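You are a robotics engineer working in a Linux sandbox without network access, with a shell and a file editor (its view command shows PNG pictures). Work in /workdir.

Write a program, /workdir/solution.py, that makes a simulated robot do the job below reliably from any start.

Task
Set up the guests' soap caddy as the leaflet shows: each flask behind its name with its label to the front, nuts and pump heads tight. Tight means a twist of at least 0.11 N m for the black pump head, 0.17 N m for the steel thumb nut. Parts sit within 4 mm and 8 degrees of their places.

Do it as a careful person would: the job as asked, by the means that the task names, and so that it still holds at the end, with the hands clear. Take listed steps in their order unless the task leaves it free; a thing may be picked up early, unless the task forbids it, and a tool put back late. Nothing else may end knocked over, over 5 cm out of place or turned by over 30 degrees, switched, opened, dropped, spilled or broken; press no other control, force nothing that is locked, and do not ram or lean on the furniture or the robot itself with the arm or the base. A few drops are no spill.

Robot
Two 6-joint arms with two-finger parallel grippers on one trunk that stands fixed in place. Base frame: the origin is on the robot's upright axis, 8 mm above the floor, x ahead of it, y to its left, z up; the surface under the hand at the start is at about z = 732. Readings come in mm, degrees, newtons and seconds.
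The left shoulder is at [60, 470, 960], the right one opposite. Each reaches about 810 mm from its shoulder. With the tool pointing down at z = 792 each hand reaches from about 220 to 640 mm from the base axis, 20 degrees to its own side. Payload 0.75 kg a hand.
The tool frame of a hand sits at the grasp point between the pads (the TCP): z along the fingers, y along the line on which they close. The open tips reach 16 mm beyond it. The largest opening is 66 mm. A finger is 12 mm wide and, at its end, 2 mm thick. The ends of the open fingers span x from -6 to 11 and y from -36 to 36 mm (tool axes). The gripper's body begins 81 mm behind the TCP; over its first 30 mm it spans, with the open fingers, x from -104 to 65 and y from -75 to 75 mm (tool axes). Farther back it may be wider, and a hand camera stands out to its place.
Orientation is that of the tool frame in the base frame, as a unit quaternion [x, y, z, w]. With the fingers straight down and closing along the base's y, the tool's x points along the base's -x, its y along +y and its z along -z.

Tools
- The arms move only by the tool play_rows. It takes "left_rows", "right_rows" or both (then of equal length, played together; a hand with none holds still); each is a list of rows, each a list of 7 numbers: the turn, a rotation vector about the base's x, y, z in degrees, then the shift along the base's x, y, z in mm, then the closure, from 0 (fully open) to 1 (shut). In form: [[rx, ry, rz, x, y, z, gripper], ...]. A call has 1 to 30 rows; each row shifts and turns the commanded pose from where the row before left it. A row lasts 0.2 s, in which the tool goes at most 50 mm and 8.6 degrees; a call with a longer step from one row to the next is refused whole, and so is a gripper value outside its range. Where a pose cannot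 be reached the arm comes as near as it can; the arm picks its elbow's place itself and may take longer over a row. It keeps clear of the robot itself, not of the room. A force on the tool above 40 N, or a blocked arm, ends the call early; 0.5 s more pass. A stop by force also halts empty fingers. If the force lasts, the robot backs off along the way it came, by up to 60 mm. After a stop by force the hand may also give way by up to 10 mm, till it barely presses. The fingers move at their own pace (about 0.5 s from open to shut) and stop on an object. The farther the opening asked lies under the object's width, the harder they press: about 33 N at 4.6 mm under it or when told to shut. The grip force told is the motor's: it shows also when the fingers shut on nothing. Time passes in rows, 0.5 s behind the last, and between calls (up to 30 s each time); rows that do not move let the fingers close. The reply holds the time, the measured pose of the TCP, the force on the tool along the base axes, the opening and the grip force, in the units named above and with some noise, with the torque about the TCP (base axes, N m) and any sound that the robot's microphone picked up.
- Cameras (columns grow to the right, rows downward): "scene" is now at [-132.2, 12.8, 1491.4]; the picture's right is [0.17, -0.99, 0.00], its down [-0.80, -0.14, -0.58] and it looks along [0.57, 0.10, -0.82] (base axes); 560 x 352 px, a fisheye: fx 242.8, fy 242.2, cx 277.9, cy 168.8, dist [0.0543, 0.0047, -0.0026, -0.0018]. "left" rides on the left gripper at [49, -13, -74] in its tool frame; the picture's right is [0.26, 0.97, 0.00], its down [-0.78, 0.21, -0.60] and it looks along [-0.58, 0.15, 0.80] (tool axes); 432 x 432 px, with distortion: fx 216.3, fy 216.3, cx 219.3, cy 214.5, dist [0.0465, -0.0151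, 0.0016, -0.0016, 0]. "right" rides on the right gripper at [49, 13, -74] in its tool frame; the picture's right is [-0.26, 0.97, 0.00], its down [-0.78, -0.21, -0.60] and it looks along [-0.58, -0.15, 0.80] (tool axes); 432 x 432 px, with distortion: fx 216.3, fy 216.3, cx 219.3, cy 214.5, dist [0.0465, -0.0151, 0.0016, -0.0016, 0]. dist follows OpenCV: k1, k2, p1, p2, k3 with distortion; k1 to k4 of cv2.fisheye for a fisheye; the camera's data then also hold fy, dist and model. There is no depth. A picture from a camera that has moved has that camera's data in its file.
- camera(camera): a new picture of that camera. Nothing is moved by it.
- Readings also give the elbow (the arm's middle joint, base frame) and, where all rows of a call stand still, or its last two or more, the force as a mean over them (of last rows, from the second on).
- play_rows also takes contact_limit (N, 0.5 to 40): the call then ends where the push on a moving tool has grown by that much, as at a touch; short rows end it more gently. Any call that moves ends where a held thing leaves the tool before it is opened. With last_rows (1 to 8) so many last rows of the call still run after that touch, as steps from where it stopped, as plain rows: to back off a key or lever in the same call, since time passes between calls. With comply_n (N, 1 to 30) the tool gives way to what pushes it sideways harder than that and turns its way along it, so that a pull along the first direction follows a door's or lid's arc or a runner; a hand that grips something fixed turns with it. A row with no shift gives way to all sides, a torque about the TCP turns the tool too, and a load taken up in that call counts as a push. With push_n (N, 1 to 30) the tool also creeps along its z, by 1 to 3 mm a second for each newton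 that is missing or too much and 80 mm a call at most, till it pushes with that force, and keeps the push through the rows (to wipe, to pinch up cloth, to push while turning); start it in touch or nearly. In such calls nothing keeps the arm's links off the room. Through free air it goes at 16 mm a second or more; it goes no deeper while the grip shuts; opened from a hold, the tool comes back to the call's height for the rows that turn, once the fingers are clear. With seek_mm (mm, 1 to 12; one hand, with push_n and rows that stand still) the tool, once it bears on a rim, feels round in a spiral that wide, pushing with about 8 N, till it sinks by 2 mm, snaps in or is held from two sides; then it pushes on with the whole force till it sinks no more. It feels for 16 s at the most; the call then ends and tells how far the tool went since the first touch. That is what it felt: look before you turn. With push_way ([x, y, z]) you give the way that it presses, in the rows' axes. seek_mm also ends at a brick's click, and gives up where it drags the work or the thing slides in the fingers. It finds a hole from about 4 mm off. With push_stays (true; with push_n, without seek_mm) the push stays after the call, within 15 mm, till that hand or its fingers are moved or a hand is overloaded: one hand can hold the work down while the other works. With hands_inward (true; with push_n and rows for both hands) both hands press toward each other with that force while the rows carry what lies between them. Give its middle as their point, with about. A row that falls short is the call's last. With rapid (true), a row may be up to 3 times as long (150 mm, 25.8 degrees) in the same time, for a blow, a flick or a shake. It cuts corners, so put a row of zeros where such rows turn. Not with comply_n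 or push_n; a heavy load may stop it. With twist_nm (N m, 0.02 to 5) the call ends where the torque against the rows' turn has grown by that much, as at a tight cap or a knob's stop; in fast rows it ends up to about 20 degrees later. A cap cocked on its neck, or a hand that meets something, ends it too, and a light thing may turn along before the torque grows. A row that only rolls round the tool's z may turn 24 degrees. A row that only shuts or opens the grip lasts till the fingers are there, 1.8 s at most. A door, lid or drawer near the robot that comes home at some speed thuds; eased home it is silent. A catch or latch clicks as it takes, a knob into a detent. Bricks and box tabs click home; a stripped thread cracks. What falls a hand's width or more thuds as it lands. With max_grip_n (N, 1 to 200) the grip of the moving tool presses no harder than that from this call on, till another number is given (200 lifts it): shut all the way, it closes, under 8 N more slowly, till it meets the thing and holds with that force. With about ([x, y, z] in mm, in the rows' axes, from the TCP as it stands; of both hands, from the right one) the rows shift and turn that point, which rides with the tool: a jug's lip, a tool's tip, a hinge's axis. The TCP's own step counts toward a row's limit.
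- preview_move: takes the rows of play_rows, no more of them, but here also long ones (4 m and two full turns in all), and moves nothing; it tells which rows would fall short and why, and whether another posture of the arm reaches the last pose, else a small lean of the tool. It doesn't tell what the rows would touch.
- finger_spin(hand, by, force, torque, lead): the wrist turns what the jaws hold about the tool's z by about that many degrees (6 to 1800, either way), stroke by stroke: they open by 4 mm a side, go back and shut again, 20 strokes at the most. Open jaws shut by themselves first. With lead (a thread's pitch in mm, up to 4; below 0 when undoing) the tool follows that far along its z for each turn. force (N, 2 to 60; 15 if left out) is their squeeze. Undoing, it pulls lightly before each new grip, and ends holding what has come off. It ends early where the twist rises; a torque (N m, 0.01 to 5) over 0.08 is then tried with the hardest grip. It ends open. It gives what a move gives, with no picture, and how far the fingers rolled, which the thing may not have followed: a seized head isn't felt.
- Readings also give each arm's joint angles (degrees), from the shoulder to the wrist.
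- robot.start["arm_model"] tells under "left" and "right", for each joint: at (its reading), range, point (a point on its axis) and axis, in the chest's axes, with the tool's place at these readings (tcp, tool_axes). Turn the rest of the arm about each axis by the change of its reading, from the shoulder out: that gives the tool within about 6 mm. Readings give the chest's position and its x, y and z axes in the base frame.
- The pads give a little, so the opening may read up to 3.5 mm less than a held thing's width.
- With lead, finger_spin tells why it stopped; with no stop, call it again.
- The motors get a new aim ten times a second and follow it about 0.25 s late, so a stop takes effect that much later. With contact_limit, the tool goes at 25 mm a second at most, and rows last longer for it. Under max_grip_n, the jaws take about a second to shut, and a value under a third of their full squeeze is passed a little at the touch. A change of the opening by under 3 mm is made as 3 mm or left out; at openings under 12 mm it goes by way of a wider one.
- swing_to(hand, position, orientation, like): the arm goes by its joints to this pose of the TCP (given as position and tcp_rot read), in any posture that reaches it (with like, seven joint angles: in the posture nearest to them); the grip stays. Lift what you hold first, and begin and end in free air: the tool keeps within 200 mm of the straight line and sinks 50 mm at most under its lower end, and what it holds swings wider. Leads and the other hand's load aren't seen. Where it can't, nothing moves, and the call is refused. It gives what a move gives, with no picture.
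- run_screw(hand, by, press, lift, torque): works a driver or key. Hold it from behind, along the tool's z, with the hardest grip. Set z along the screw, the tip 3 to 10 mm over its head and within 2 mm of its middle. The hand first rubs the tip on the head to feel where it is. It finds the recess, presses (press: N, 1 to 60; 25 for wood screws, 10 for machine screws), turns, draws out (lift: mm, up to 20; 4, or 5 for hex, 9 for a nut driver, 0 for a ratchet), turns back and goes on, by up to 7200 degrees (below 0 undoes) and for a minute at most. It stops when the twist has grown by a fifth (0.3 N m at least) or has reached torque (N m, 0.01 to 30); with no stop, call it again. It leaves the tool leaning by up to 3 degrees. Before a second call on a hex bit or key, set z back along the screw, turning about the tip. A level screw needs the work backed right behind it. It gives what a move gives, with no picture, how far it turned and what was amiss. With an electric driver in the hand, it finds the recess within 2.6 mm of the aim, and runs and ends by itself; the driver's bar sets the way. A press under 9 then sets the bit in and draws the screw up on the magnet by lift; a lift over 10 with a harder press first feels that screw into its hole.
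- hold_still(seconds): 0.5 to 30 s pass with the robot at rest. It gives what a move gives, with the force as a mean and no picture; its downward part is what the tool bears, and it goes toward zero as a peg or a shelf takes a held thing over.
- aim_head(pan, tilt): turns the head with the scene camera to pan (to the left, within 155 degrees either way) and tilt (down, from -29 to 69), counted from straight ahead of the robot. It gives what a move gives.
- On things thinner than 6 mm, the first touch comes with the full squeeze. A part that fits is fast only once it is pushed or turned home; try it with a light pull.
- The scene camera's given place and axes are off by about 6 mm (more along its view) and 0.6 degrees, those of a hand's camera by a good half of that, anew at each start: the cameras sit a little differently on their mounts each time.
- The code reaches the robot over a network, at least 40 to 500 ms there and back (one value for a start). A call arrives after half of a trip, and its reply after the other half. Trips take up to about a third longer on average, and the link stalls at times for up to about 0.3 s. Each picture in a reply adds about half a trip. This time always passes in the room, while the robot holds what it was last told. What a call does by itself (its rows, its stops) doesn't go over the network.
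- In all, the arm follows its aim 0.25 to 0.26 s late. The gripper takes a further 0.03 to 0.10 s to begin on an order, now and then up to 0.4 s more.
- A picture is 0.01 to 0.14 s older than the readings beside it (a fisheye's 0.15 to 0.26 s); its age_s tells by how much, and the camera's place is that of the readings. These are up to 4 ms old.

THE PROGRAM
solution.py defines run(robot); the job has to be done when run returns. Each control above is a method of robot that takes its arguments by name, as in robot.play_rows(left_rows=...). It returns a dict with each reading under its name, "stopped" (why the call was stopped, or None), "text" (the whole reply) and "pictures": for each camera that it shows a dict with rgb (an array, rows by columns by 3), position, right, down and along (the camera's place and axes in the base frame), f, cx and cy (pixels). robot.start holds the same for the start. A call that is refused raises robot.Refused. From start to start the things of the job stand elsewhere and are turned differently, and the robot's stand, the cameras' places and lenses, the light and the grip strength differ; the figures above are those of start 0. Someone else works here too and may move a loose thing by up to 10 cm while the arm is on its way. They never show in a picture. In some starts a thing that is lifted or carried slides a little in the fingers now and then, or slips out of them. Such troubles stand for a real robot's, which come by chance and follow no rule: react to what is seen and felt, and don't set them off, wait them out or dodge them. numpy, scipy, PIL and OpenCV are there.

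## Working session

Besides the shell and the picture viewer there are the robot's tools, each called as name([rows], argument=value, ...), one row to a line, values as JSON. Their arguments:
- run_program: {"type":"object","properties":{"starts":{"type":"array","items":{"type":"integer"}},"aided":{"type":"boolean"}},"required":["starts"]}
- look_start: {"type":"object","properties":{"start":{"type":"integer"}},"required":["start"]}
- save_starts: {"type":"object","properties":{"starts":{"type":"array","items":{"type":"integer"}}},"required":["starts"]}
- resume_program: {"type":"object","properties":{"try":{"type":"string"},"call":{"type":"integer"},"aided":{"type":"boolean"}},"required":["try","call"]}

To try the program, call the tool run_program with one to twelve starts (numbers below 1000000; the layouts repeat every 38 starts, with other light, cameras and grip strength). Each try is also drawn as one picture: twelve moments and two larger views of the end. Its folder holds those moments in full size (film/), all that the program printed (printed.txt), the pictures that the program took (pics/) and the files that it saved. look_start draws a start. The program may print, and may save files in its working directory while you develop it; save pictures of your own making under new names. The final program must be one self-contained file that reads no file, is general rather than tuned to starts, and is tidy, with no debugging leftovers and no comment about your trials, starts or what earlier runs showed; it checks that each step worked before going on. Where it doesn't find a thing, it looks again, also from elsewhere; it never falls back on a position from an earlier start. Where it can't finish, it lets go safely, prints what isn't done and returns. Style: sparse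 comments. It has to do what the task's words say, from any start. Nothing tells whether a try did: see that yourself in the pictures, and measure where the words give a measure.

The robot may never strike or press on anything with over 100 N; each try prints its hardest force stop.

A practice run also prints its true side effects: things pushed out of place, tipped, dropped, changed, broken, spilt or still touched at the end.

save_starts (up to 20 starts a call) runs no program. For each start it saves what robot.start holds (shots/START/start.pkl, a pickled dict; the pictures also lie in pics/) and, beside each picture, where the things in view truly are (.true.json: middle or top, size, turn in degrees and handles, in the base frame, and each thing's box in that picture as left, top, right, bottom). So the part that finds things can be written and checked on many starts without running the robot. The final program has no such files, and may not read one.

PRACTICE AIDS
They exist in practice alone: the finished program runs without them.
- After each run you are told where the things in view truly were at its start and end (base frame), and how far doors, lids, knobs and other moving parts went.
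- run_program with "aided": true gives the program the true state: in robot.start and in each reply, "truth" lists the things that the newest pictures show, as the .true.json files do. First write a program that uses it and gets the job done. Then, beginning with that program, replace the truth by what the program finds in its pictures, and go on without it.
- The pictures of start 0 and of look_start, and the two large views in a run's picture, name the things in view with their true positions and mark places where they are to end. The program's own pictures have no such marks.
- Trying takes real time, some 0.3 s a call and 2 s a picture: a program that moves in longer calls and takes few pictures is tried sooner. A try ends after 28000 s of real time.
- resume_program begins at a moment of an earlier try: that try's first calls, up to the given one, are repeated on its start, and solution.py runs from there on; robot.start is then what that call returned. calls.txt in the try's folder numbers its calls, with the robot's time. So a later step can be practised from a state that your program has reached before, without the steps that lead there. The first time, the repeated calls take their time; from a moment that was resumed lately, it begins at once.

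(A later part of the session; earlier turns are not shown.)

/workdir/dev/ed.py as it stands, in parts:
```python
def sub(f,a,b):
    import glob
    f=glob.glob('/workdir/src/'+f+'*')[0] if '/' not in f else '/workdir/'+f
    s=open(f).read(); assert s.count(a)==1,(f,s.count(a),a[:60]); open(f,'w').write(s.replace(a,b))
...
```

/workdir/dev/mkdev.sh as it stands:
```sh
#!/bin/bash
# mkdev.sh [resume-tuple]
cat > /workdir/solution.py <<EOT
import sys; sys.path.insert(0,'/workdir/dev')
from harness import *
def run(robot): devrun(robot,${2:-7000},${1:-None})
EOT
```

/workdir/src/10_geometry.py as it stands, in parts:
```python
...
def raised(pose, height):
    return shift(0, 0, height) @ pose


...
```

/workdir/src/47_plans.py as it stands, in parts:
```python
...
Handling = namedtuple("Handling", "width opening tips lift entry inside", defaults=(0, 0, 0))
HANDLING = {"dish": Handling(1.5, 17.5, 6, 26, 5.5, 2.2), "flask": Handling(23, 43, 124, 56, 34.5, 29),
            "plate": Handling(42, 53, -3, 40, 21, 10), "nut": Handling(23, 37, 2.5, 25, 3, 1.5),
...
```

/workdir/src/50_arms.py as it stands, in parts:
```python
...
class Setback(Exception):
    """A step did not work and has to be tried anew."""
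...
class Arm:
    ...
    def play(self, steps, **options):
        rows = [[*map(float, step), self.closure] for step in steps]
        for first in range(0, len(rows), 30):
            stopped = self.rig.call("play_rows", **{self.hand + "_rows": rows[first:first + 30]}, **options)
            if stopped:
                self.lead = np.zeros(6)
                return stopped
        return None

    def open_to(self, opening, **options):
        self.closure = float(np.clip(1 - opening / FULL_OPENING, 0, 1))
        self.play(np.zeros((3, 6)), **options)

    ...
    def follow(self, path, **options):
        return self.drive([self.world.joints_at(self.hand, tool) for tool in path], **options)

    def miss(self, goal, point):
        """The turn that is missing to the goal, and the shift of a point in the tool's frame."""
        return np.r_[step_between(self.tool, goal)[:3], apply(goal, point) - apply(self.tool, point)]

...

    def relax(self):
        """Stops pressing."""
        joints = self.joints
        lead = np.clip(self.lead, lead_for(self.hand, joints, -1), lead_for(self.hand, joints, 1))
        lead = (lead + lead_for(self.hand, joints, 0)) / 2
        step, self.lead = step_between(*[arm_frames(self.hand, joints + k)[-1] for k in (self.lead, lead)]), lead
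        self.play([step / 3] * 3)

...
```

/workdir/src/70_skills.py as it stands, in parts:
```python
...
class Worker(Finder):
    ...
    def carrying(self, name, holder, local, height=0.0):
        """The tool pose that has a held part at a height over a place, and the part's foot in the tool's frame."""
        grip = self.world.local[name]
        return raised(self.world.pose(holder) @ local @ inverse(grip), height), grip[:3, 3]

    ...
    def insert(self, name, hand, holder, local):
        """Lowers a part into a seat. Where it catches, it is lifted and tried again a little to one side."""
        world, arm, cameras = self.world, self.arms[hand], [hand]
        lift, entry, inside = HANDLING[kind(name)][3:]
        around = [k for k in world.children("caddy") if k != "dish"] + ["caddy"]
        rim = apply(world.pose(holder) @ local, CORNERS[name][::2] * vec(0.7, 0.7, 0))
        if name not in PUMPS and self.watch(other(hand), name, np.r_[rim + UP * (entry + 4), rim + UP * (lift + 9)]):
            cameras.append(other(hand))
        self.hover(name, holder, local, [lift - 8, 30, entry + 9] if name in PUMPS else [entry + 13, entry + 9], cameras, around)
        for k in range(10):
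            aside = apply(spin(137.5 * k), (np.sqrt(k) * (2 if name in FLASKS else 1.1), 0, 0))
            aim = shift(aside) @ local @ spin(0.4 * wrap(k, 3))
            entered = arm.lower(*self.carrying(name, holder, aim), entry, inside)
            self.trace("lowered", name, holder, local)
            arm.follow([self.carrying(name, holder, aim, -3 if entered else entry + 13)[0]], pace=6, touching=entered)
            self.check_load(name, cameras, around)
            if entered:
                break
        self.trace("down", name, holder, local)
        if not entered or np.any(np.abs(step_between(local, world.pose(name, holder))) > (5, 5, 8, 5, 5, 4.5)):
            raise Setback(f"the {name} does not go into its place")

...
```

```bash
cd /workdir; cat dev/harness.py dev/build.py dev/p.sh dev/calls.py dev/ed.py
```

```text
from core import *
import core, traceback
class DevJob(Job):
    n=0; calls=0; truth=None
    def call(self,control,**k):
        self.calls+=1
        super().call(control,**k); r=self.readings
        if r.get('truth'): self.truth=r['truth']
        pickle.dump((self.calls,control,k,{a:b for a,b in r.items() if a not in('pictures','text')},{h:self.world.pose(h) for h in HANDS}),open('calls.pkl','ab'))
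        if r['stopped'] and 'torque grew' not in r['stopped'] or extra(r): print('!! [%d]'%self.calls,control,r['stopped'],extra(r))
        return r['stopped']
    def snap(self,camera):
        self.calls+=1; r=self.robot.camera(camera=camera); self.last=r['pictures'][camera]
        if r.get('truth'): self.truth=r['truth']
        return Picture(camera,self.last,self.readings)
    def save(self,pic,marks=(),tag=''):
        w=self.world; d=dict(self.last)
        pickle.dump(dict(n=self.n,tag=f'[{self.calls}] {pic.camera} {tag}',hand=pic.camera,pic=d,pose=pic.pose,free=np.packbits(pic.free>.5),truth=self.truth,poses={k:w.pose(k) for k in w.local},
            reply={k:v for k,v in pic.readings.items() if k not in('pictures','truth','text')},marks=list(marks)),open('shots.pkl','ab'))
        self.n+=1
    looking=False
    def picture(self,camera):
        p=super().picture(camera)
        if not self.looking: print(f'#{self.n} [{self.calls}] {camera} plain'); self.save(p)
        return p
    def err(self,k):
        c=[tpose(t) for t in self.truth or [] if KIND.get(t['name'],'?') in k]
        return f' e{min((step_between(p,self.world.pose(k)) for p in c),key=lambda e:norm(e[3:]))[2:]}' if c else ''
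    def look(self,camera,names):
        self.looking=True
        try: pic,M=super().look(camera,names)
        finally: self.looking=False
        out=[f'{k[:6]} {m.score:.2f}/{m.length:.0f}/{m.surprise:.1f}'+(self.err(k) if k in('caddy',names[-1]) else '') for k,m in M.items() if m.length or k==names[-1]]
        print(f'#{self.n} [{self.calls}] {camera}',' | '.join(out))
        self.save(pic,[(m.outline.pixels,m.agreement) for m in M.values() if m.length],names[-1] if names else '')
        return pic,M
    def trace(self,tag,name,holder,local):
        w=self.world; h=w.parent[name]; r=self.readings
        print(f'  [{self.calls}] {tag} {name}',step_between(local,w.pose(name,holder)),*([r[h+'_wrist_force'],r[h+'_grip_width']] if h in HANDS else []))
    def checkpoint(self,tag=''):
        pickle.dump((self.world.__dict__,{h:(a.lead,a.closure) for h,a in self.arms.items()},{k:v for k,v in self.__dict__.items() if k not in('robot','world','arms','readings','last')}),open(f'state_{self.calls}.pkl','wb'))
        print('** CHECKPOINT',self.calls,'t',self.readings['time'],'cpu',round(time.process_time()),tag,flush=True)
    def restore(self,run,call):
        W,A,D=pickle.load(open(rundir(run)+f'/state_{call}.pkl','rb')); self.world.__dict__.update(W); self.__dict__.update(D); self.n=0
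        for h,(l,c) in A.items(): self.arms[h].lead,self.arms[h].closure=l,c
    def planned(self,name,m):
        g=m.grip; print(f'== [{self.calls}] {name} {g.hand} lean {g.lean} w{g.handling.width} to {m.holder} cost {m.cost:.1f}',m.local[:3,3],round(yaw_of(m.local)),m.final,flush=True)
    def stroked(self,name,task,h,angle,firmly,turned,stopped,twist):
        r=self.readings; w=self.world; T=self.truth or []; C=[t['yaw'] for t in T if ('bottle caddy' if name in NUTS else task.holder.split()[0]) in t['name']]
        y=[int(wrap(c-t["yaw"])) for t in T for c in C if kind(name) in t["name"] and norm(t["centre"]-w.pose(name)[:3,3])<35]
        print(f'  [{self.calls}] stroke {name} {h[0]}{self.grips[h].lean} w{r[h+"_grip_width"]} {"FIRM"*bool(firmly)} {turned:.0f}/{angle:.0f} sum {self.turned[task.title]:.0f} {"STOP"*bool(stopped)} Tz {twist:.2f} g{r[h+"_grip_force"]:.0f} y{y} F',np.round(r[h+'_wrist_force']),'pad',apply(inverse(w.pose(name))@w.pose(h),PAD))
    def tried(self,name,score):
        if name=='step': return print('   step',score[2:])
        self.scores=getattr(self,'scores',[])+[round(float(score),2)]
    def choose(self,pictures,name,holder,*a):
        self.scores=[]; r=super().choose(pictures,name,holder,*a)
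        print('   choose',name,holder,self.scores,r,*([self.world.pose(name)[:3,3],self.err(name)] if r else [])); return r
    def finished(self,task): self.checkpoint('done '+task.title)
    def recover(self):
        self.checkpoint('recover'); super().recover(); self.unsure=False; self.checkpoint('recovered')
def verdict(T):
    C=[tpose(t) for t in T if 'bottle caddy' in t['name']]; out=[]
    want={'dish':[(0,-31.1,17)],'teal':[(-62,ROW,81)],'pink':[(0,ROW,81)],'orange':[(62,ROW,81)],'lock':[(0,ROW,134)],'nut':[(x,ROW,145) for x in POSTS],'pump':[(x,ROW-7,113) for x in SLOTS]}
    for t in T if C else []:
        for k,W in want.items():
            if k in t['name']:
                e=min((apply(inverse(C[0]),t['centre'])-w for w in W),key=norm); y=wrap(t['yaw']-yaw_of(C[0]),180 if k in('dish','lock') else 1 if k=='nut' else 360)
                out.append(k[:2]+('' if norm(e)<2.6 and abs(y)<3 else f'{e}/{y:.0f}'))
    return ' '.join(out)
def devrun(robot,sec=7000,resume=None,stop=None):
    out=sys.stdout; sys.stdout=open('log.txt','w',buffering=1)
    watchdog(sec); job=DevJob(robot)
    if resume: job.restore(*resume)
    else: job.begin()
    try: job.work()
    except BaseException as e: print('!! CRASH',traceback.format_exc()); job.checkpoint('crash')
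    job.finish(); job.checkpoint('end'); job.snap('scene'); sys.stdout=out
    L=open('log.txt').read().split('\n'); n=0
    O=[]
    for l in L:
        if l.startswith('** '): n=l.split()[2]
        if l.startswith(('Setback','!!','Not done','The caddy')): O.append(f'{n} '+l.replace('Setback at the ','').replace('play_rows ','')[:90])
    print(*O[:7],*O[7:][-1:],sep='\n')
    print('pecks',sum('lowered' in l for l in L),'moves',sum(l.startswith('==') for l in L),'cpu',round(time.process_time()),verdict(job.truth or []))
import glob,re,sys
parts=[open(f).read().strip('\n') for f in sorted(glob.glob('/workdir/src/*.py'))]
text='\n\n\n'.join(parts)+'\n'
text=re.sub(r'(?m)^ *self\.(rig\.)?(trace|planned|stroked|tried|finished)\(.*\n','',text)
out=sys.argv[1] if len(sys.argv)>1 else '/workdir/solution.py'
compile(text,out,'exec'); open(out,'w').write(text); print(out,len(text.splitlines()),'lines; longest',max(map(len,text.splitlines())))
#!/bin/bash
# p.sh RUN [grep-pattern] [width] [keep errors]
f=$(ls -d /workdir/runs/$1* | tail -1)/log.txt
if [ -n "$4" ]; then cat $f; else sed -E 's/ e\[[^]]*\]//g' $f; fi | sed -E 's/\| stand [^|]*//; s/\.0([],])/\1/g; s/  +/ /g; s/\[ /[/g' | grep -v ' plain$' | grep -E "${2:-.}" | cut -c1-${3:-170}
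from core import *
def load_calls(run):
    out=[]; f=open(rundir(run)+'/calls.pkl','rb')
    while True:
        try: out.append(pickle.load(f))
        except EOFError: return out
if __name__=='__main__':
    a,b=int(sys.argv[2]),int(sys.argv[3])
    for n,c,k,r,P in load_calls(sys.argv[1]):
        if a<=n<=b:
            h='left' if 'left_rows' in k or k.get('hand')=='left' else 'right'
            rows=np.array(k.get(h+'_rows',[[0]*7]))
            print(n,h[0],len(rows),rows[:,:6].sum(0),round(rows[-1,6],2),{x:y for x,y in k.items() if 'rows' not in x},'P',apply(P[h],PAD),'w',r[h+'_grip_width'],'F',r[h+'_wrist_force'],'T',r[h+'_torque'][2],(r['stopped'] or '')[:50])
def sub(f,a,b):
    import glob
    f=glob.glob('/workdir/src/'+f+'*')[0] if '/' not in f else '/workdir/'+f
    s=open(f).read(); assert s.count(a)==1,(f,s.count(a),a[:60]); open(f,'w').write(s.replace(a,b))
def swap(f,a,b,new):
    """replace from a up to (not including) b"""
    import glob
    f=glob.glob('/workdir/src/'+f+'*')[0] if '/' not in f else '/workdir/'+f
    s=open(f).read(); i=s.index(a); j=s.index(b,i+1) if b else len(s); open(f,'w').write(s[:i]+new+s[j:])
```

```bash
cd /workdir; dev/p.sh 041_start380 'lowered|down|Setback|==|!!|step' 150 | head -70; cd dev; python3 calls.py 041_start380 440 448
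```

```text
== [32] dish left lean 0 w1.5 to table cost 9.3 [330. 160. 0.] -135 False
 step [0.2 0.2 0.5 -10.8]
 step [0. 0.4 -0.4 -9.5]
 step [-0.4 -1. 0.7 -7.3]
 step [-0.2 -0.4 0.2 -4.6]
 step [-0.1 0.5 -0. -2.3]
 step [0. 0.4 0.2 -1.8]
 step [0.1 -0.1 0.6 -1.9]
 step [0.2 -0.6 1.4 -1.8]
 [57] lowered dish [-0.1 -0.1 -0.2 0.6 -1.4 1.8] [-7.3, 8.4, 17.6] 2.2
== [61] dish right lean 45 w1.5 to caddy cost 6.0 [0. -31.1 10. ] 180 True
 step [0.7 -1.5 -1.6 -16.9]
 step [0.5 0.9 0.7 -14.5]
 step [0.3 -0.2 -0.1 -12. ]
 step [0.1 -0.9 1.3 -9.2]
 step [0.2 1.7 0.3 -8.7]
 step [0.4 0.3 0.5 -8.9]
 step [0.4 -0.5 -0.3 -9.4]
 step [0.2 0.2 -0.4 -7.1]
 step [0.5 0. -0.1 -6.4]
 step [0.6 -0.2 -0.5 -5.7]
 step [0.2 0.5 -0.3 -3.1]
 step [0.4 0.2 1. 0.5]
 [100] lowered dish [-5.7 -5.2 -0.4 -1. -0.1 -0.5] [-2.6, 0.1, 5.2] 2.2
 [103] down dish [-0.5 0.8 0.5 -1.8 -0.5 -0.9] [-13.2, -7.1, 7.9] 2.2
== [111] teal flask left lean 38 w23 to caddy cost 0.9 [-62. 25.2 10. ] 0 True
 step [-0.1 2.1 -0.4 -44. ]
 step [-0. -0.3 1.3 -42.1]
 step [0.3 1.3 -1.6 -36.8]
 step [-0.1 0.1 -0.3 -37.7]
 step [0.3 -1. -0.6 -35.8]
 step [-0.1 -0.2 -0.7 -34.4]
 step [-0.3 -0.8 -0.4 -33.6]
 step [0.3 -1.6 -0.3 -30.9]
 step [0. -1.2 -0.2 -28.5]
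 [146] lowered teal flask [0.2 -0.4 -0. 0.5 -1.1 28.5] [-1, 2.5, 1] 22.3
 [149] down teal flask [0.6 -0.6 -0.7 0.2 -0.8 0.8] [3.5, -2.9, 8.9] 22.3
== [154] pink flask left lean 30 w23 to caddy cost 0.6 [0. 25.2 10. ] 0 True
 step [0. -1.3 -0.8 -43. ]
 step [0.1 -3.3 1.2 -43. ]
 step [0.1 0.2 -2.1 -38.2]
 step [-0. 2.5 -0.3 -38.2]
 step [0. 0.2 -1.6 -38.3]
 step [0. -3.4 2.4 -39.7]
 step [0. 1.6 -0.4 -37.6]
 step [0.1 0.3 2.5 -32.9]
 step [0.2 0.3 2.4 -32.8]
 step [-0.3 0.5 1.3 -31.6]
 step [0.1 0.6 -0.9 -28.2]
 [193] lowered pink flask [1.5 -1. -0.1 0.6 0.8 28.2] [-5.5, 4.5, -0.2] 22.3
 [196] down pink flask [0.7 -0.3 0.1 0.8 1.4 -0.2] [8.5, -9.2, -0.9] 22.3
== [201] orange flask left lean 0 w23 to table cost 3.1 [490. 200. 0.] 0 False
 step [0.1 1.1 -0. -9.7]
 step [0.1 -0.2 -2.1 -9. ]
 step [-0.4 1.6 -1.1 -4.7]
 step [0.1 1.5 0.5 -3.4]
 step [0.2 0.9 -0.8 -3.3]
 step [-0.2 -1.7 -0.8 -3.2]
 step [0. -1.1 -0.5 -1. ]
 step [0. -2.3 0.3 0.8]
 step [-0.1 -1.8 0.3 0.7]
 step [-0.2 -0.2 -0.3 0.8]
 [229] lowered orange flask [0.2 0.1 0.2 0.2 0.3 -0.8] [-5.7, 4.9, 6] 22.3
== [233] orange flask left lean 30 w23 to caddy cost 0.6 [62. 25.2 10. ] 0 True
 step [-0. -2.4 -0.9 -42.8]
 step [0. 1.8 -0.7 -37.9]
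 step [0.1 -1.6 3.1 -38.1]
 step [0.3 2.2 -2. -37.2]
 step [-0.1 -2.1 0.9 -38.3]
 step [-0. -0.3 -0.1 -35.8]
441 r 4 [ -0.8   1.7  -0.3  -0.4   8.5 -26.1] 0.44 {} P [ 312.2 -197.8  740.9] w 37.4 F [-7.2, -11.7, 15.3] T 0.22 
442 r 3 [ 0.2 -0.2 -0.1 -0.   1.6  0.5] 0.44 {} P [ 313.8 -196.3  741. ] w 37.4 F [-6.2, -11.9, 14.9] T 0.21 
443 r 3 [-0.4  0.3  0.2 -1.6 -0.6 -1.1] 0.44 {} P [ 313.8 -196.3  740.7] w 37.4 F [-6.6, -13.8, 17.3] T 0.27 
444 r 3 [-0.2 -0.1  0.5 -1.2  0.4 -0.3] 0.44 {} P [ 313.8 -196.3  740.7] w 37.1 F [-3.3, -14.3, 16.8] T 0.3 
445 r 3 [-0.2 -0.1  0.5 -1.2  0.4 -0.3] 0.44 {} P [ 313.6 -196.1  740.7] w 36.7 F [-2.9, -13.8, 16.8] T 0.22 
446 r 3 [-0.1  0.2  0.1 -1.1  0.2 -0.4] 0.44 {} P [ 313.5 -196.1  740.7] w 36.7 F [-1.1, -10.2, 13.9] T -0.05 
447 r 3 [0. 0. 0. 0. 0. 0.] 1.0 {} P [ 309.7 -193.5  740.8] w 23.0 F [-0.9, -1.0, 1.2] T 0.08 stopped in row 1 (right hand): the force on the to
448 r 9 [ 1.1 -1.6  0.   4.7  3.1 40.3] 1.0 {} P [ 315.3 -191.5  774.9] w 23.0 F [4.3, 3.5, -5.5] T 0.02 
```

```bash
cd /workdir; cat > /tmp/e.py <<'EOF'
import sys; sys.path.insert(0,'/workdir/dev')
from ed import *
sub('50','''    def relax(self):''','''    def seat(self, goal, point):
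        """Takes a point that is past the entry down to the bottom."""
        for _ in range(5):
            height = -self.miss(goal, point)[5]
            if height > 6:
                self.follow([raised(goal, max(height - 8, 3))], pace=6, care=0.7)
        self.follow([raised(goal, -2)], pace=6, care=0.7, touching=True)

    def ease(self):
        """Takes back a command that presses the tool down on something. Tells whether there was one."""
        pressure = self.rig.readings[self.hand + "_wrist_force"][2]
        if pressure > 9.5:
            self.play([vec(0, 0, 0, 0, 0, min(pressure - 5, 12))] * 3)
        return pressure > 9.5

    def relax(self):''')
sub('50','''                return
            if stopped:
                raise Setback(stopped)


GOOD''','''                return
            if stopped:
                raise Setback(stopped)
            if self.ease():
                goal = raised(goal, max(3.1 - self.miss(goal, point)[5], 0))


GOOD''')
sub('70','''            arm.follow([self.carrying(name, holder, aim, -3 if entered else entry + 13)[0]], pace=6, touching=entered)
''','''            if entered:
                arm.seat(*self.carrying(name, holder, aim))
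            else:
                arm.follow([self.carrying(name, holder, aim, entry + 13)[0]], pace=6)
''')
sub('47','"dish": Handling(1.5, 17.5, 6,','"dish": Handling(1.5, 17.5, 7,')
EOF
python3 /tmp/e.py; dev/mkdev.sh; cat dev/core.py | head -60
```

```text
import glob,sys,os
os.environ.setdefault('OPENBLAS_NUM_THREADS','1')
sys.path.insert(0,'/workdir/dev')
import pickle,time,json
from lib0 import loadshots,scatter,watchdog,extra
for _f in sorted(glob.glob('/workdir/src/*.py')):
    exec(compile(open(_f).read(),_f,'exec'))
np.set_printoptions(suppress=True,linewidth=200,precision=1)
cv2.setNumThreads(1)
def rundir(k): return sorted(glob.glob(f'/workdir/runs/{k}*'))[-1]
def draw(pic,marks=(),size=(432,432),roi=None,gam=0.6,text=''):
    im=(255*(pic.rgb[...,::-1]/255.)**gam).astype(np.uint8).copy()
    m=(pic.free<.5); im[m,0]=np.minimum(im[m,0].astype(int)+25,255)
    H,W=im.shape[:2]; x0,y0,x1,y1=0,0,W,H
    if roi is not None:
        lo,hi=roi.min(0),roi.max(0); c=(lo+hi)/2; asp=size[0]/size[1]; w=min(max(hi[0]-lo[0]+16,(hi[1]-lo[1]+16)*asp),W,H*asp); h=w/asp
        x0=int(np.clip(c[0]-w/2,0,W-w)); y0=int(np.clip(c[1]-h/2,0,H-h)); x1=x0+int(w); y1=y0+int(h)
    sc=np.array(size)/[x1-x0,y1-y0]
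    im=cv2.resize(im[y0:y1,x0:x1],size,interpolation=cv2.INTER_CUBIC)
    for px,good in marks:
        for p,g in zip(px,good):
            q=((p-[x0,y0]+.5)*sc-.5)
            cv2.circle(im,(int(q[0]*8),int(q[1]*8)),8 if sc[0]>2.2 else 3,(0,255,0) if g>.3 else (0,0,255),-1,cv2.LINE_AA,3)
    if not pic.fisheye: im=im[::-1,::-1].copy()
    for i,t in enumerate(text.split('\n')):
        cv2.putText(im,t,(3,14+15*i),0,.45,(0,0,0),3); cv2.putText(im,t,(3,14+15*i),0,.45,(0,255,255),1)
    return im
def montage(ims,nc,fn='/workdir/pics/m.png'):
    ims=list(ims)
    while len(ims)%nc: ims.append(ims[0]*0)
    cv2.imwrite(fn,np.vstack([np.hstack(ims[i:i+nc]) for i in range(0,len(ims),nc)]))
KIND={'black bottle caddy':'caddy','steel drip dish':'dish','silver lock plate':'plate','grey plate rest':'rest','grey drying stand':'stand','teal shampoo flask':'teal flask','pink conditioner flask':'pink flask','orange shower gel flask':'orange flask','steel thumb nut':'nut','black pump head':'pump'}
def tpose(t):
    p=shift(*t['centre'])@spin(t['yaw'])
    return p@shift(0,7,25) if 'pump' in t['name'] else p@shift(0,0,-t['size'][2]/2)
def true_poses(T):
    out={}; n={'nut':list(NUTS),'pump':list(PUMPS)}
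    for t in T:
        k=KIND.get(t['name'])
        if k: out[n[k].pop(0) if k in n else k]=tpose(t)
    return out
```

run_program(starts=[380,381,382,383,384,385,386,388,389,390], aided=true)

```text
start 380: the program ran to its end; ended at 3182 s after 1767 calls; force stops 0; side effects: none; picture: runs/052_start380/film.png
truly, at the start (base frame, mm): black bottle caddy middle [545.0, -6.0, 804.0], turned 71.0 degrees; steel drip dish middle [381.0, 387.0, 738.0], turned 140.0 degrees; teal shampoo flask middle [495.0, 306.0, 802.0], turned 75.0 degrees; pink conditioner flask middle [522.0, 392.0, 802.0], turned 15.0 degrees; orange shower gel flask middle [496.0, 178.0, 802.0], turned -94.0 degrees; silver lock plate middle [365.0, 10.0, 748.0], turned -116.0 degrees; steel thumb nut middle [313.0, -194.0, 739.0], turned -121.0 degrees; steel thumb nut middle [336.0, -274.0, 739.0], turned -95.0 degrees; black pump head middle [503.0, -253.0, 820.0], turned -114.0 degrees; black pump head middle [478.0, -309.0, 820.0], turned -114.0 degrees; black pump head middle [453.0, -366.0, 820.0], turned -114.0 degrees; grey plate rest middle [365.0, 10.0, 738.0], turned -116.0 degrees; grey drying stand middle [484.0, -312.0, 788.0], turned -114.0 degrees
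truly, at the end (base frame, mm): black bottle caddy middle [550.0, -6.0, 804.0], turned 69.0 degrees; teal shampoo flask middle [504.0, -55.0, 812.0], turned 67.0 degrees; pink conditioner flask middle [527.0, 2.0, 812.0], turned 69.0 degrees; orange shower gel flask middle [548.0, 61.0, 812.0], turned 68.0 degrees; silver lock plate middle [527.0, 2.0, 865.0], turned -111.0 degrees; black pump head middle [555.0, 59.0, 844.0], turned 69.0 degrees; black pump head middle [533.0, -1.0, 844.0], turned 66.0 degrees; black pump head middle [511.0, -59.0, 844.0], turned 63.0 degrees; grey drying stand middle [483.0, -316.0, 788.0], turned -114.0 degrees
32 drip dish: the dish is not where it was
65 drip dish: the dish does not go into its place
167 drip dish: the grip missed the dish
230 drip dish: the dish does not go into its place
496 orange flask: the grip missed the orange flask
566 orange flask: the orange flask does not go into its place
942 left thumb nut: the second nut does not go into its place
1761 The caddy is set up.
pecks 32 moves 25 cpu 184 te pi or lo nu nu pu pu[-1.4 -0.6  0. ]/-3 pu[-1.5 -0.8  0. ]/-6

start 381: the program ran to its end; ended at 2041 s after 1073 calls; force stops 0; side effects: none; picture: runs/052_start381/film.png
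truly, at the start (base frame, mm): black bottle caddy middle [388.0, -112.0, 807.0], turned -101.0 degrees; steel drip dish middle [308.0, 226.0, 741.0], turned -57.0 degrees; teal shampoo flask middle [434.0, 266.0, 805.0], turned 44.0 degrees; pink conditioner flask middle [381.0, 361.0, 805.0], turned -102.0 degrees; orange shower gel flask middle [450.0, 102.0, 805.0], turned 33.0 degrees; silver lock plate middle [221.0, -102.0, 751.0], turned -68.0 degrees; steel thumb nut middle [363.0, -293.0, 742.0], turned -73.0 degrees; steel thumb nut middle [361.0, -434.0, 742.0], turned 162.0 degrees; black pump head middle [534.0, -221.0, 823.0], turned -102.0 degrees; black pump head middle [520.0, -282.0, 823.0], turned -102.0 degrees; black pump head middle [507.0, -343.0, 823.0], turned -102.0 degrees; grey plate rest middle [221.0, -102.0, 741.0], turned -68.0 degrees; soap caddy leaflet middle [675.0, 52.0, 867.0], turned -112.0 degrees; grey drying stand middle [527.0, -283.0, 791.0], turned -102.0 degrees
truly, at the end (base frame, mm): black bottle caddy middle [385.0, -115.0, 807.0], turned -103.0 degrees; steel drip dish middle [357.0, -105.0, 754.0], turned 77.0 degrees; teal shampoo flask middle [423.0, -60.0, 815.0], turned -105.0 degrees; pink conditioner flask middle [410.0, -120.0, 815.0], turned -105.0 degrees; orange shower gel flask middle [396.0, -181.0, 815.0], turned -105.0 degrees; silver lock plate middle [410.0, -120.0, 868.0], turned 77.0 degrees; steel thumb nut middle [384.0, -229.0, 879.0], turned 81.0 degrees; black pump head middle [416.0, -58.0, 847.0], turned -105.0 degrees; black pump head middle [403.0, -119.0, 847.0], turned -102.0 degrees; black pump head middle [389.0, -179.0, 847.0], turned -104.0 degrees; grey drying stand middle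 [527.0, -283.0, 791.0], turned -102.0 degrees
32 drip dish: the dish does not go into its place
107 drip dish: the dish does not sit right
1065 The caddy is set up.
pecks 14 moves 12 cpu 133 di[-3.4  1.6  3. ]/0 te pi or lo nu pu pu pu

start 382: the program ran to its end; ended at 477 s after 257 calls; force stops 0; side effects: none; picture: runs/052_start382/film.png
truly, at the start (base frame, mm): black bottle caddy middle [434.0, 149.0, 813.0], turned -91.0 degrees; steel drip dish middle [269.0, 597.0, 747.0], turned -8.0 degrees; teal shampoo flask middle [480.0, 420.0, 811.0], turned -55.0 degrees; pink conditioner flask middle [346.0, 472.0, 811.0], turned -54.0 degrees; orange shower gel flask middle [341.0, 323.0, 811.0], turned -94.0 degrees; silver lock plate middle [258.0, 136.0, 757.0], turned -101.0 degrees; steel thumb nut middle [355.0, -84.0, 747.0], turned -107.0 degrees; steel thumb nut middle [474.0, -65.0, 747.0], turned -51.0 degrees; black pump head middle [595.0, -36.0, 829.0], turned -102.0 degrees; black pump head middle [582.0, -96.0, 829.0], turned -102.0 degrees; black pump head middle [569.0, -157.0, 829.0], turned -102.0 degrees; grey plate rest middle [258.0, 136.0, 747.0], turned -101.0 degrees; grey drying stand middle [589.0, -98.0, 797.0], turned -102.0 degrees
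truly, at the end (base frame, mm): black bottle caddy middle [435.0, 149.0, 813.0], turned -91.0 degrees; steel drip dish middle [404.0, 148.0, 757.0], turned 89.0 degrees; teal shampoo flask middle [480.0, 420.0, 811.0], turned -55.0 degrees; pink conditioner flask middle [346.0, 472.0, 811.0], turned -54.0 degrees; orange shower gel flask middle [341.0, 323.0, 811.0], turned -94.0 degrees; silver lock plate middle [258.0, 136.0, 757.0], turned -101.0 degrees; steel thumb nut middle [355.0, -84.0, 747.0], turned -107.0 degrees; steel thumb nut middle [474.0, -65.0, 747.0], turned -51.0 degrees; black pump head middle [595.0, -36.0, 829.0], turned -102.0 degrees; black pump head middle [582.0, -96.0, 829.0], turned -102.0 degrees; black pump head middle [569.0, -157.0, 829.0], turned -102.0 degrees; grey plate rest middle [258.0, 136.0, 747.0], turned -101.0 degrees
32 drip dish: the dish or its place is not to be seen
57 drip dish: the dish does not sit right
125 drip dish: the grip missed the dish
163 drip dish: the grip missed the dish
201 drip dish: the grip missed the dish
239 drip dish: the grip missed the dish
239 Not done: drip dish, teal flask, pink flask, orange flask, lock plate, left thumb nut, rig
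pecks 1 moves 5 cpu 95 di te[-209.7   15.   -10. ]/36 pi[-321.4 -119.9  -10. ]/37 or[-234.3 -122.3  -10. ]/-3 lo[  16.1 -202.  -117. ]/-10 nu[ 122.4 -101.2 -138. ]/0 nu[ 101.3   17.5 -138. ]/0 pu[120.2 145.  -24. ]/-11 pu[180.4 133.  -24. ]/-11 pu[241.6 121.1 -24. ]/-11

start 383: the program ran to its end; ended at 510 s after 250 calls; force stops 0; side effects: none; picture: runs/052_start383/film.png
truly, at the start (base frame, mm): black bottle caddy middle [442.0, 123.0, 810.0], turned -62.0 degrees; steel drip dish middle [265.0, 388.0, 744.0], turned 99.0 degrees; teal shampoo flask middle [399.0, 403.0, 808.0], turned -112.0 degrees; pink conditioner flask middle [326.0, 531.0, 808.0], turned -143.0 degrees; orange shower gel flask middle [355.0, 314.0, 808.0], turned -83.0 degrees; silver lock plate middle [261.0, 100.0, 754.0], turned -74.0 degrees; steel thumb nut middle [324.0, -74.0, 745.0], turned -45.0 degrees; steel thumb nut middle [417.0, -57.0, 745.0], turned -82.0 degrees; black pump head middle [562.0, -105.0, 826.0], turned -82.0 degrees; black pump head middle [570.0, -166.0, 826.0], turned -82.0 degrees; black pump head middle [579.0, -227.0, 826.0], turned -82.0 degrees; grey drying stand middle [577.0, -165.0, 794.0], turned -82.0 degrees; grey plate rest middle [261.0, 100.0, 744.0], turned -74.0 degrees; soap caddy leaflet middle [642.0, 302.0, 870.0], turned -84.0 degrees
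truly, at the end (base frame, mm): black bottle caddy middle [441.0, 123.0, 810.0], turned -62.0 degrees; steel drip dish middle [281.0, 379.0, 744.0], turned 82.0 degrees; teal shampoo flask middle [399.0, 403.0, 808.0], turned -112.0 degrees; pink conditioner flask middle [326.0, 531.0, 808.0], turned -143.0 degrees; orange shower gel flask middle [355.0, 314.0, 808.0], turned -83.0 degrees; silver lock plate middle [261.0, 100.0, 754.0], turned -74.0 degrees; steel thumb nut middle [324.0, -74.0, 745.0], turned -45.0 degrees; steel thumb nut middle [417.0, -57.0, 745.0], turned -82.0 degrees; black pump head middle [562.0, -105.0, 826.0], turned -82.0 degrees; black pump head middle [570.0, -166.0, 826.0], turned -82.0 degrees; black pump head middle [579.0, -227.0, 826.0], turned -82.0 degrees
32 !! [45] stopped in row 8 (left hand): the held thing left the tool; the commanded pose is 
32 drip dish: stopped in row 8 (left hand): the held thing left the tool; the commanded pose 
73 drip dish: the grip missed the dish
111 drip dish: the grip missed the dish
149 !! [162] stopped in row 5 (left hand): the held thing left the tool; the commanded pose is
149 drip dish: the dish did not come along
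190 drip dish: the grip missed the dish
232 Not done: drip dish, teal flask, pink flask, orange flask, lock plate, left thumb nut, rig
pecks 0 moves 6 cpu 89 di[-301.2   10.   -10. ]/-36 te[-204.9   69.1  -10. ]/-50 pi[-414.2   64.8  -10. ]/-81 or[-271.   -11.5  -10. ]/-21 lo[ -64.2 -195.  -117. ]/-12 nu[   7. -221. -137.]/0 nu[  35.7 -130.9 -137. ]/0 pu[196.1 -18.5 -24. ]/-20 pu[253.7 -40.  -24. ]/-20 pu[311.8 -60.7 -24. ]/-20

start 384: the program ran to its end; ended at 851 s after 462 calls; force stops 0; side effects: none; picture: runs/052_start384/film.png
truly, at the start (base frame, mm): black bottle caddy middle [415.0, 8.0, 822.0], turned -74.0 degrees; steel drip dish middle [337.0, 338.0, 756.0], turned -99.0 degrees; teal shampoo flask middle [514.0, 197.0, 820.0], turned -97.0 degrees; pink conditioner flask middle [452.0, 298.0, 820.0], turned 95.0 degrees; orange shower gel flask middle [424.0, 204.0, 820.0], turned 28.0 degrees; silver lock plate middle [251.0, 21.0, 766.0], turned -104.0 degrees; steel thumb nut middle [304.0, -217.0, 757.0], turned -136.0 degrees; steel thumb nut middle [413.0, -330.0, 757.0], turned -102.0 degrees; black pump head middle [546.0, -212.0, 838.0], turned -115.0 degrees; black pump head middle [520.0, -268.0, 838.0], turned -115.0 degrees; black pump head middle [494.0, -324.0, 838.0], turned -115.0 degrees; grey drying stand middle [526.0, -271.0, 806.0], turned -115.0 degrees; grey plate rest middle [251.0, 21.0, 756.0], turned -104.0 degrees; notebook middle [740.0, -324.0, 756.0], turned -7.0 degrees
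truly, at the end (base frame, mm): black bottle caddy middle [415.0, 8.0, 822.0], turned -74.0 degrees; steel drip dish middle [387.0, 0.0, 766.0], turned -74.0 degrees; teal shampoo flask middle [421.0, 75.0, 830.0], turned -74.0 degrees; pink conditioner flask middle [439.0, 14.0, 830.0], turned -73.0 degrees; orange shower gel flask middle [456.0, -45.0, 830.0], turned -75.0 degrees; silver lock plate middle [332.0, -17.0, 752.0], turned -75.0 degrees; steel thumb nut middle [304.0, -217.0, 757.0], turned -136.0 degrees; steel thumb nut middle [413.0, -330.0, 757.0], turned -102.0 degrees; black pump head middle [546.0, -212.0, 838.0], turned -115.0 degrees; black pump head middle [520.0, -268.0, 838.0], turned -115.0 degrees; black pump head middle [494.0, -324.0, 838.0], turned -115.0 degrees; grey drying stand middle [526.0, -271.0, 806.0], turned -115.0 degrees
260 !! [276] stopped in row 16 (left hand): the held thing left the tool; the commanded pose i
260 lock plate: stopped in row 16 (left hand): the held thing left the tool; the commanded pos
304 lock plate: the grip missed the plate
352 lock plate: the plate is not where it was
383 lock plate: the grip missed the plate
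420 lock plate: the plate is not where it was
451 lock plate: the plate is not where it was
451 Not done: lock plate, left thumb nut, right thumb nut, pump head on the teal flask, pump h
pecks 7 moves 10 cpu 108 di te pi or lo[   1.2 -111.9 -131. ]/-1 nu[  73.7 -194.  -137. ]/0 nu[ 212.4 -120.3 -137. ]/0 pu[185.6  47.  -24. ]/-41 pu[232.3   6.6 -24. ]/-41 pu[278.9 -33.8 -24. ]/-41

start 385: the program ran to its end; ended at 1333 s after 776 calls; force stops 2, the hardest at 53 N; side effects: caddy conditioner is still touched; caddy plate is still touched; picture: runs/052_start385/film.png
truly, at the start (base frame, mm): black bottle caddy middle [434.0, -70.0, 808.0], turned -116.0 degrees; steel drip dish middle [372.0, 385.0, 742.0], turned -102.0 degrees; teal shampoo flask middle [586.0, 91.0, 806.0], turned -116.0 degrees; pink conditioner flask middle [573.0, 184.0, 806.0], turned 165.0 degrees; orange shower gel flask middle [414.0, 123.0, 806.0], turned 163.0 degrees; silver lock plate middle [229.0, -47.0, 752.0], turned -80.0 degrees; steel thumb nut middle [319.0, -289.0, 743.0], turned 86.0 degrees; black pump head middle [410.0, -307.0, 824.0], turned -76.0 degrees; black pump head middle [425.0, -368.0, 824.0], turned -76.0 degrees; black pump head middle [440.0, -428.0, 824.0], turned -76.0 degrees; grey drying stand middle [432.0, -366.0, 792.0], turned -76.0 degrees; grey plate rest middle [229.0, -47.0, 742.0], turned -80.0 degrees
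truly, at the end (base frame, mm): black bottle caddy middle [434.0, -70.0, 808.0], turned -116.0 degrees; steel drip dish middle [406.0, -55.0, 752.0], turned 64.0 degrees; teal shampoo flask middle [484.0, -25.0, 816.0], turned -116.0 degrees; pink conditioner flask middle [250.0, -101.0, 771.0], turned 161.0 degrees; orange shower gel flask middle [429.0, -136.0, 816.0], turned -114.0 degrees; silver lock plate middle [230.0, 23.0, 789.0], turned -71.0 degrees; steel thumb nut middle [195.0, -232.0, 743.0], turned -131.0 degrees; black pump head middle [425.0, -368.0, 824.0], turned -76.0 degrees; black pump head middle [440.0, -428.0, 824.0], turned -76.0 degrees; grey plate rest middle [235.0, -91.0, 742.0], turned -85.0 degrees; grey drying stand middle [432.0, -366.0, 792.0], turned -76.0 degrees
32 drip dish: the dish does not go into its place
213 drip dish: the dish does not go into its place
391 drip dish: something is under the dish
642 lock plate: the plate is not in the hand as it was
713 !! [721] stopped in row 28 (right hand): the force on the tool passed its limit at 53 N (t
713 lock plate: stopped in row 28 (right hand): the force on the tool passed its limit at 53 N
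721 !! [729] stopped in row 10 (right hand): the force on the tool passed its limit at 47 N (t
747 Not done: lock plate, left thumb nut, right thumb nut, pump head on the teal flask, pump h
pecks 29 moves 9 cpu 124 di te pi[ 108.5 -177.   -45. ]/-83 or lo[   5.8 -249.4  -80. ]/45 nu[ 138.4 -169.  -137. ]/0 pu[209.8 104.3 -24. ]/40 pu[257.1 144.1 -24. ]/40

start 386: the program ran to its end; ended at 3634 s after 2118 calls; force stops 0; side effects: caddy pump is still touched; picture: runs/052_start386/film.png
truly, at the start (base frame, mm): black bottle caddy middle [459.0, -42.0, 822.0], turned -86.0 degrees; steel drip dish middle [274.0, 228.0, 756.0], turned 81.0 degrees; teal shampoo flask middle [571.0, 275.0, 820.0], turned -102.0 degrees; pink conditioner flask middle [429.0, 322.0, 820.0], turned 54.0 degrees; orange shower gel flask middle [538.0, 150.0, 820.0], turned -75.0 degrees; silver lock plate middle [269.0, -27.0, 766.0], turned -117.0 degrees; steel thumb nut middle [278.0, -186.0, 756.0], turned -107.0 degrees; steel thumb nut middle [345.0, -320.0, 756.0], turned -129.0 degrees; black pump head middle [443.0, -293.0, 838.0], turned -71.0 degrees; black pump head middle [463.0, -352.0, 838.0], turned -71.0 degrees; black pump head middle [482.0, -438.0, 769.0], turned -100.0 degrees; grey drying stand middle [470.0, -350.0, 806.0], turned -71.0 degrees; grey plate rest middle [269.0, -27.0, 756.0], turned -117.0 degrees
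truly, at the end (base frame, mm): black bottle caddy middle [462.0, -46.0, 822.0], turned -87.0 degrees; steel drip dish middle [432.0, -48.0, 766.0], turned -86.0 degrees; teal shampoo flask middle [483.0, 17.0, 830.0], turned -87.0 degrees; pink conditioner flask middle [486.0, -44.0, 830.0], turned -87.0 degrees; orange shower gel flask middle [490.0, -106.0, 830.0], turned -87.0 degrees; silver lock plate middle [486.0, -44.0, 883.0], turned 93.0 degrees; steel thumb nut middle [493.0, -156.0, 893.0], turned 172.0 degrees; black pump head middle [482.0, -53.0, 1074.0], turned -104.0 degrees; black pump head middle [463.0, -352.0, 838.0], turned -71.0 degrees; black pump head middle [482.0, -438.0, 769.0], turned -100.0 degrees; grey plate rest middle [269.0, -27.0, 756.0], turned -117.0 degrees; grey drying stand middle [470.0, -350.0, 806.0], turned -71.0 degrees
32 drip dish: the dish does not go into its place
219 !! [231] stopped in row 3 (left hand): the held thing left the tool; the commanded pose is
219 drip dish: stopped in row 3 (left hand): the held thing left the tool; the commanded pose 
260 drip dish: the grip missed the dish
717 right thumb nut: the first nut does not go into its place
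904 right thumb nut: the first nut does not go into its place
979 right thumb nut: the first nut does not go into its place
2095 Not done: pump head on the teal flask, pump head on the pink flask, pump head on the orang
pecks 81 moves 18 cpu 245 di te pi or lo nu pu[  8.    1.4 212. ]/-17 pu[243.6 -33.3 -24. ]/16 pu[330.5 -18.8 -93. ]/-13

start 388: the program ran to its end; ended at 2456 s after 1375 calls; force stops 0; side effects: none; picture: runs/052_start388/film.png
truly, at the start (base frame, mm): black bottle caddy middle [463.0, -64.0, 812.0], turned -89.0 degrees; steel drip dish middle [354.0, 239.0, 746.0], turned -123.0 degrees; teal shampoo flask middle [512.0, 251.0, 810.0], turned -114.0 degrees; pink conditioner flask middle [496.0, 338.0, 810.0], turned -100.0 degrees; orange shower gel flask middle [513.0, 149.0, 810.0], turned 6.0 degrees; silver lock plate middle [298.0, -32.0, 756.0], turned -76.0 degrees; steel thumb nut middle [232.0, -202.0, 747.0], turned -34.0 degrees; steel thumb nut middle [340.0, -297.0, 747.0], turned -64.0 degrees; black pump head middle [447.0, -323.0, 828.0], turned -103.0 degrees; black pump head middle [434.0, -383.0, 828.0], turned -103.0 degrees; black pump head middle [420.0, -444.0, 828.0], turned -103.0 degrees; grey plate rest middle [298.0, -32.0, 746.0], turned -76.0 degrees; grey drying stand middle [440.0, -385.0, 796.0], turned -103.0 degrees
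truly, at the end (base frame, mm): black bottle caddy middle [466.0, -68.0, 812.0], turned -90.0 degrees; steel drip dish middle [435.0, -69.0, 756.0], turned 91.0 degrees; teal shampoo flask middle [490.0, -5.0, 820.0], turned -92.0 degrees; pink conditioner flask middle [491.0, -68.0, 820.0], turned -92.0 degrees; orange shower gel flask middle [491.0, -129.0, 820.0], turned -92.0 degrees; silver lock plate middle [490.0, -66.0, 873.0], turned -90.0 degrees; steel thumb nut middle [490.0, 45.0, 884.0], turned -167.0 degrees; black pump head middle [483.0, -6.0, 852.0], turned -82.0 degrees; black pump head middle [484.0, -67.0, 852.0], turned -91.0 degrees; black pump head middle [484.0, -130.0, 852.0], turned -88.0 degrees; grey drying stand middle [440.0, -383.0, 796.0], turned -103.0 degrees
32 drip dish: the dish does not sit right
141 drip dish: the dish does not go into its place
793 pump head on the teal flask: the right hand cannot reach so far
854 pump head on the teal flask: the grip missed the third pump
1367 The caddy is set up.
pecks 17 moves 12 cpu 140 di te pi or lo nu pu[ 0.  -1.2  0. ]/8 pu pu

start 389: the program ran to its end; ended at 1922 s after 1026 calls; force stops 0; side effects: none; picture: runs/052_start389/film.png
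truly, at the start (base frame, mm): black bottle caddy middle [402.0, -108.0, 815.0], turned 93.0 degrees; steel drip dish middle [308.0, 123.0, 749.0], turned -89.0 degrees; teal shampoo flask middle [546.0, 90.0, 813.0], turned 142.0 degrees; pink conditioner flask middle [491.0, 256.0, 813.0], turned -130.0 degrees; orange shower gel flask middle [404.0, 124.0, 813.0], turned -174.0 degrees; silver lock plate middle [251.0, -107.0, 759.0], turned -97.0 degrees; steel thumb nut middle [297.0, -281.0, 750.0], turned -103.0 degrees; steel thumb nut middle [212.0, -294.0, 750.0], turned -97.0 degrees; black pump head middle [425.0, -330.0, 831.0], turned -90.0 degrees; black pump head middle [425.0, -392.0, 831.0], turned -90.0 degrees; black pump head middle [426.0, -454.0, 831.0], turned -90.0 degrees; grey drying stand middle [432.0, -392.0, 799.0], turned -90.0 degrees; grey plate rest middle [251.0, -107.0, 749.0], turned -97.0 degrees
truly, at the end (base frame, mm): black bottle caddy middle [398.0, -108.0, 815.0], turned 94.0 degrees; steel drip dish middle [429.0, -105.0, 759.0], turned 94.0 degrees; teal shampoo flask middle [377.0, -171.0, 823.0], turned 91.0 degrees; pink conditioner flask middle [373.0, -109.0, 823.0], turned 91.0 degrees; orange shower gel flask middle [369.0, -47.0, 823.0], turned 91.0 degrees; silver lock plate middle [373.0, -109.0, 876.0], turned -86.0 degrees; steel thumb nut middle [366.0, 2.0, 887.0], turned -168.0 degrees; steel thumb nut middle [380.0, -221.0, 887.0], turned 24.0 degrees; black pump head middle [376.0, -47.0, 855.0], turned 93.0 degrees; black pump head middle [380.0, -109.0, 855.0], turned 95.0 degrees; black pump head middle [384.0, -171.0, 855.0], turned 92.0 degrees; grey drying stand middle [431.0, -393.0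, 799.0], turned -90.0 degrees
157 orange flask: the orange flask does not go into its place
346 right thumb nut: the grip missed the first nut
545 left thumb nut: the second nut does not go into its place
1018 The caddy is set up.
pecks 15 moves 13 cpu 137 di te[0.6 0.1 0. ]/-3 pi[ 0.7 -0.2  0. ]/-3 or[ 0.9 -0.6  0. ]/-3 lo nu nu pu pu pu

start 390: the program ran to its end; ended at 1959 s after 1082 calls; force stops 0; side effects: none; picture: runs/052_start390/film.png
truly, at the start (base frame, mm): black bottle caddy middle [418.0, 50.0, 815.0], turned -105.0 degrees; steel drip dish middle [578.0, 331.0, 749.0], turned -98.0 degrees; teal shampoo flask middle [372.0, 405.0, 813.0], turned -122.0 degrees; pink conditioner flask middle [519.0, 515.0, 813.0], turned 127.0 degrees; orange shower gel flask middle [566.0, 141.0, 813.0], turned 69.0 degrees; silver lock plate middle [252.0, 69.0, 759.0], turned -103.0 degrees; steel thumb nut middle [347.0, -139.0, 750.0], turned -110.0 degrees; steel thumb nut middle [335.0, -267.0, 750.0], turned -71.0 degrees; black pump head middle [487.0, -174.0, 831.0], turned -104.0 degrees; black pump head middle [472.0, -235.0, 831.0], turned -104.0 degrees; black pump head middle [457.0, -295.0, 831.0], turned -104.0 degrees; grey drying stand middle [478.0, -236.0, 799.0], turned -104.0 degrees; grey plate rest middle [252.0, 69.0, 749.0], turned -103.0 degrees
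truly, at the end (base frame, mm): black bottle caddy middle [422.0, 50.0, 815.0], turned -106.0 degrees; steel drip dish middle [391.0, 59.0, 759.0], turned 74.0 degrees; teal shampoo flask middle [462.0, 103.0, 823.0], turned -108.0 degrees; pink conditioner flask middle [446.0, 43.0, 823.0], turned -108.0 degrees; orange shower gel flask middle [429.0, -17.0, 823.0], turned -106.0 degrees; silver lock plate middle [446.0, 44.0, 876.0], turned -106.0 degrees; black pump head middle [456.0, 106.0, 855.0], turned -110.0 degrees; black pump head middle [439.0, 45.0, 855.0], turned -106.0 degrees; black pump head middle [422.0, -15.0, 855.0], turned -105.0 degrees; grey drying stand middle [478.0, -236.0, 799.0], turned -104.0 degrees
304 left thumb nut: the caddy is not where it was
795 pump head on the pink flask: the right hand cannot reach so far
1076 The caddy is set up.
pecks 12 moves 13 cpu 131 di te pi or lo nu pu[-1.2 -1.  -0. ]/-4 pu pu
```

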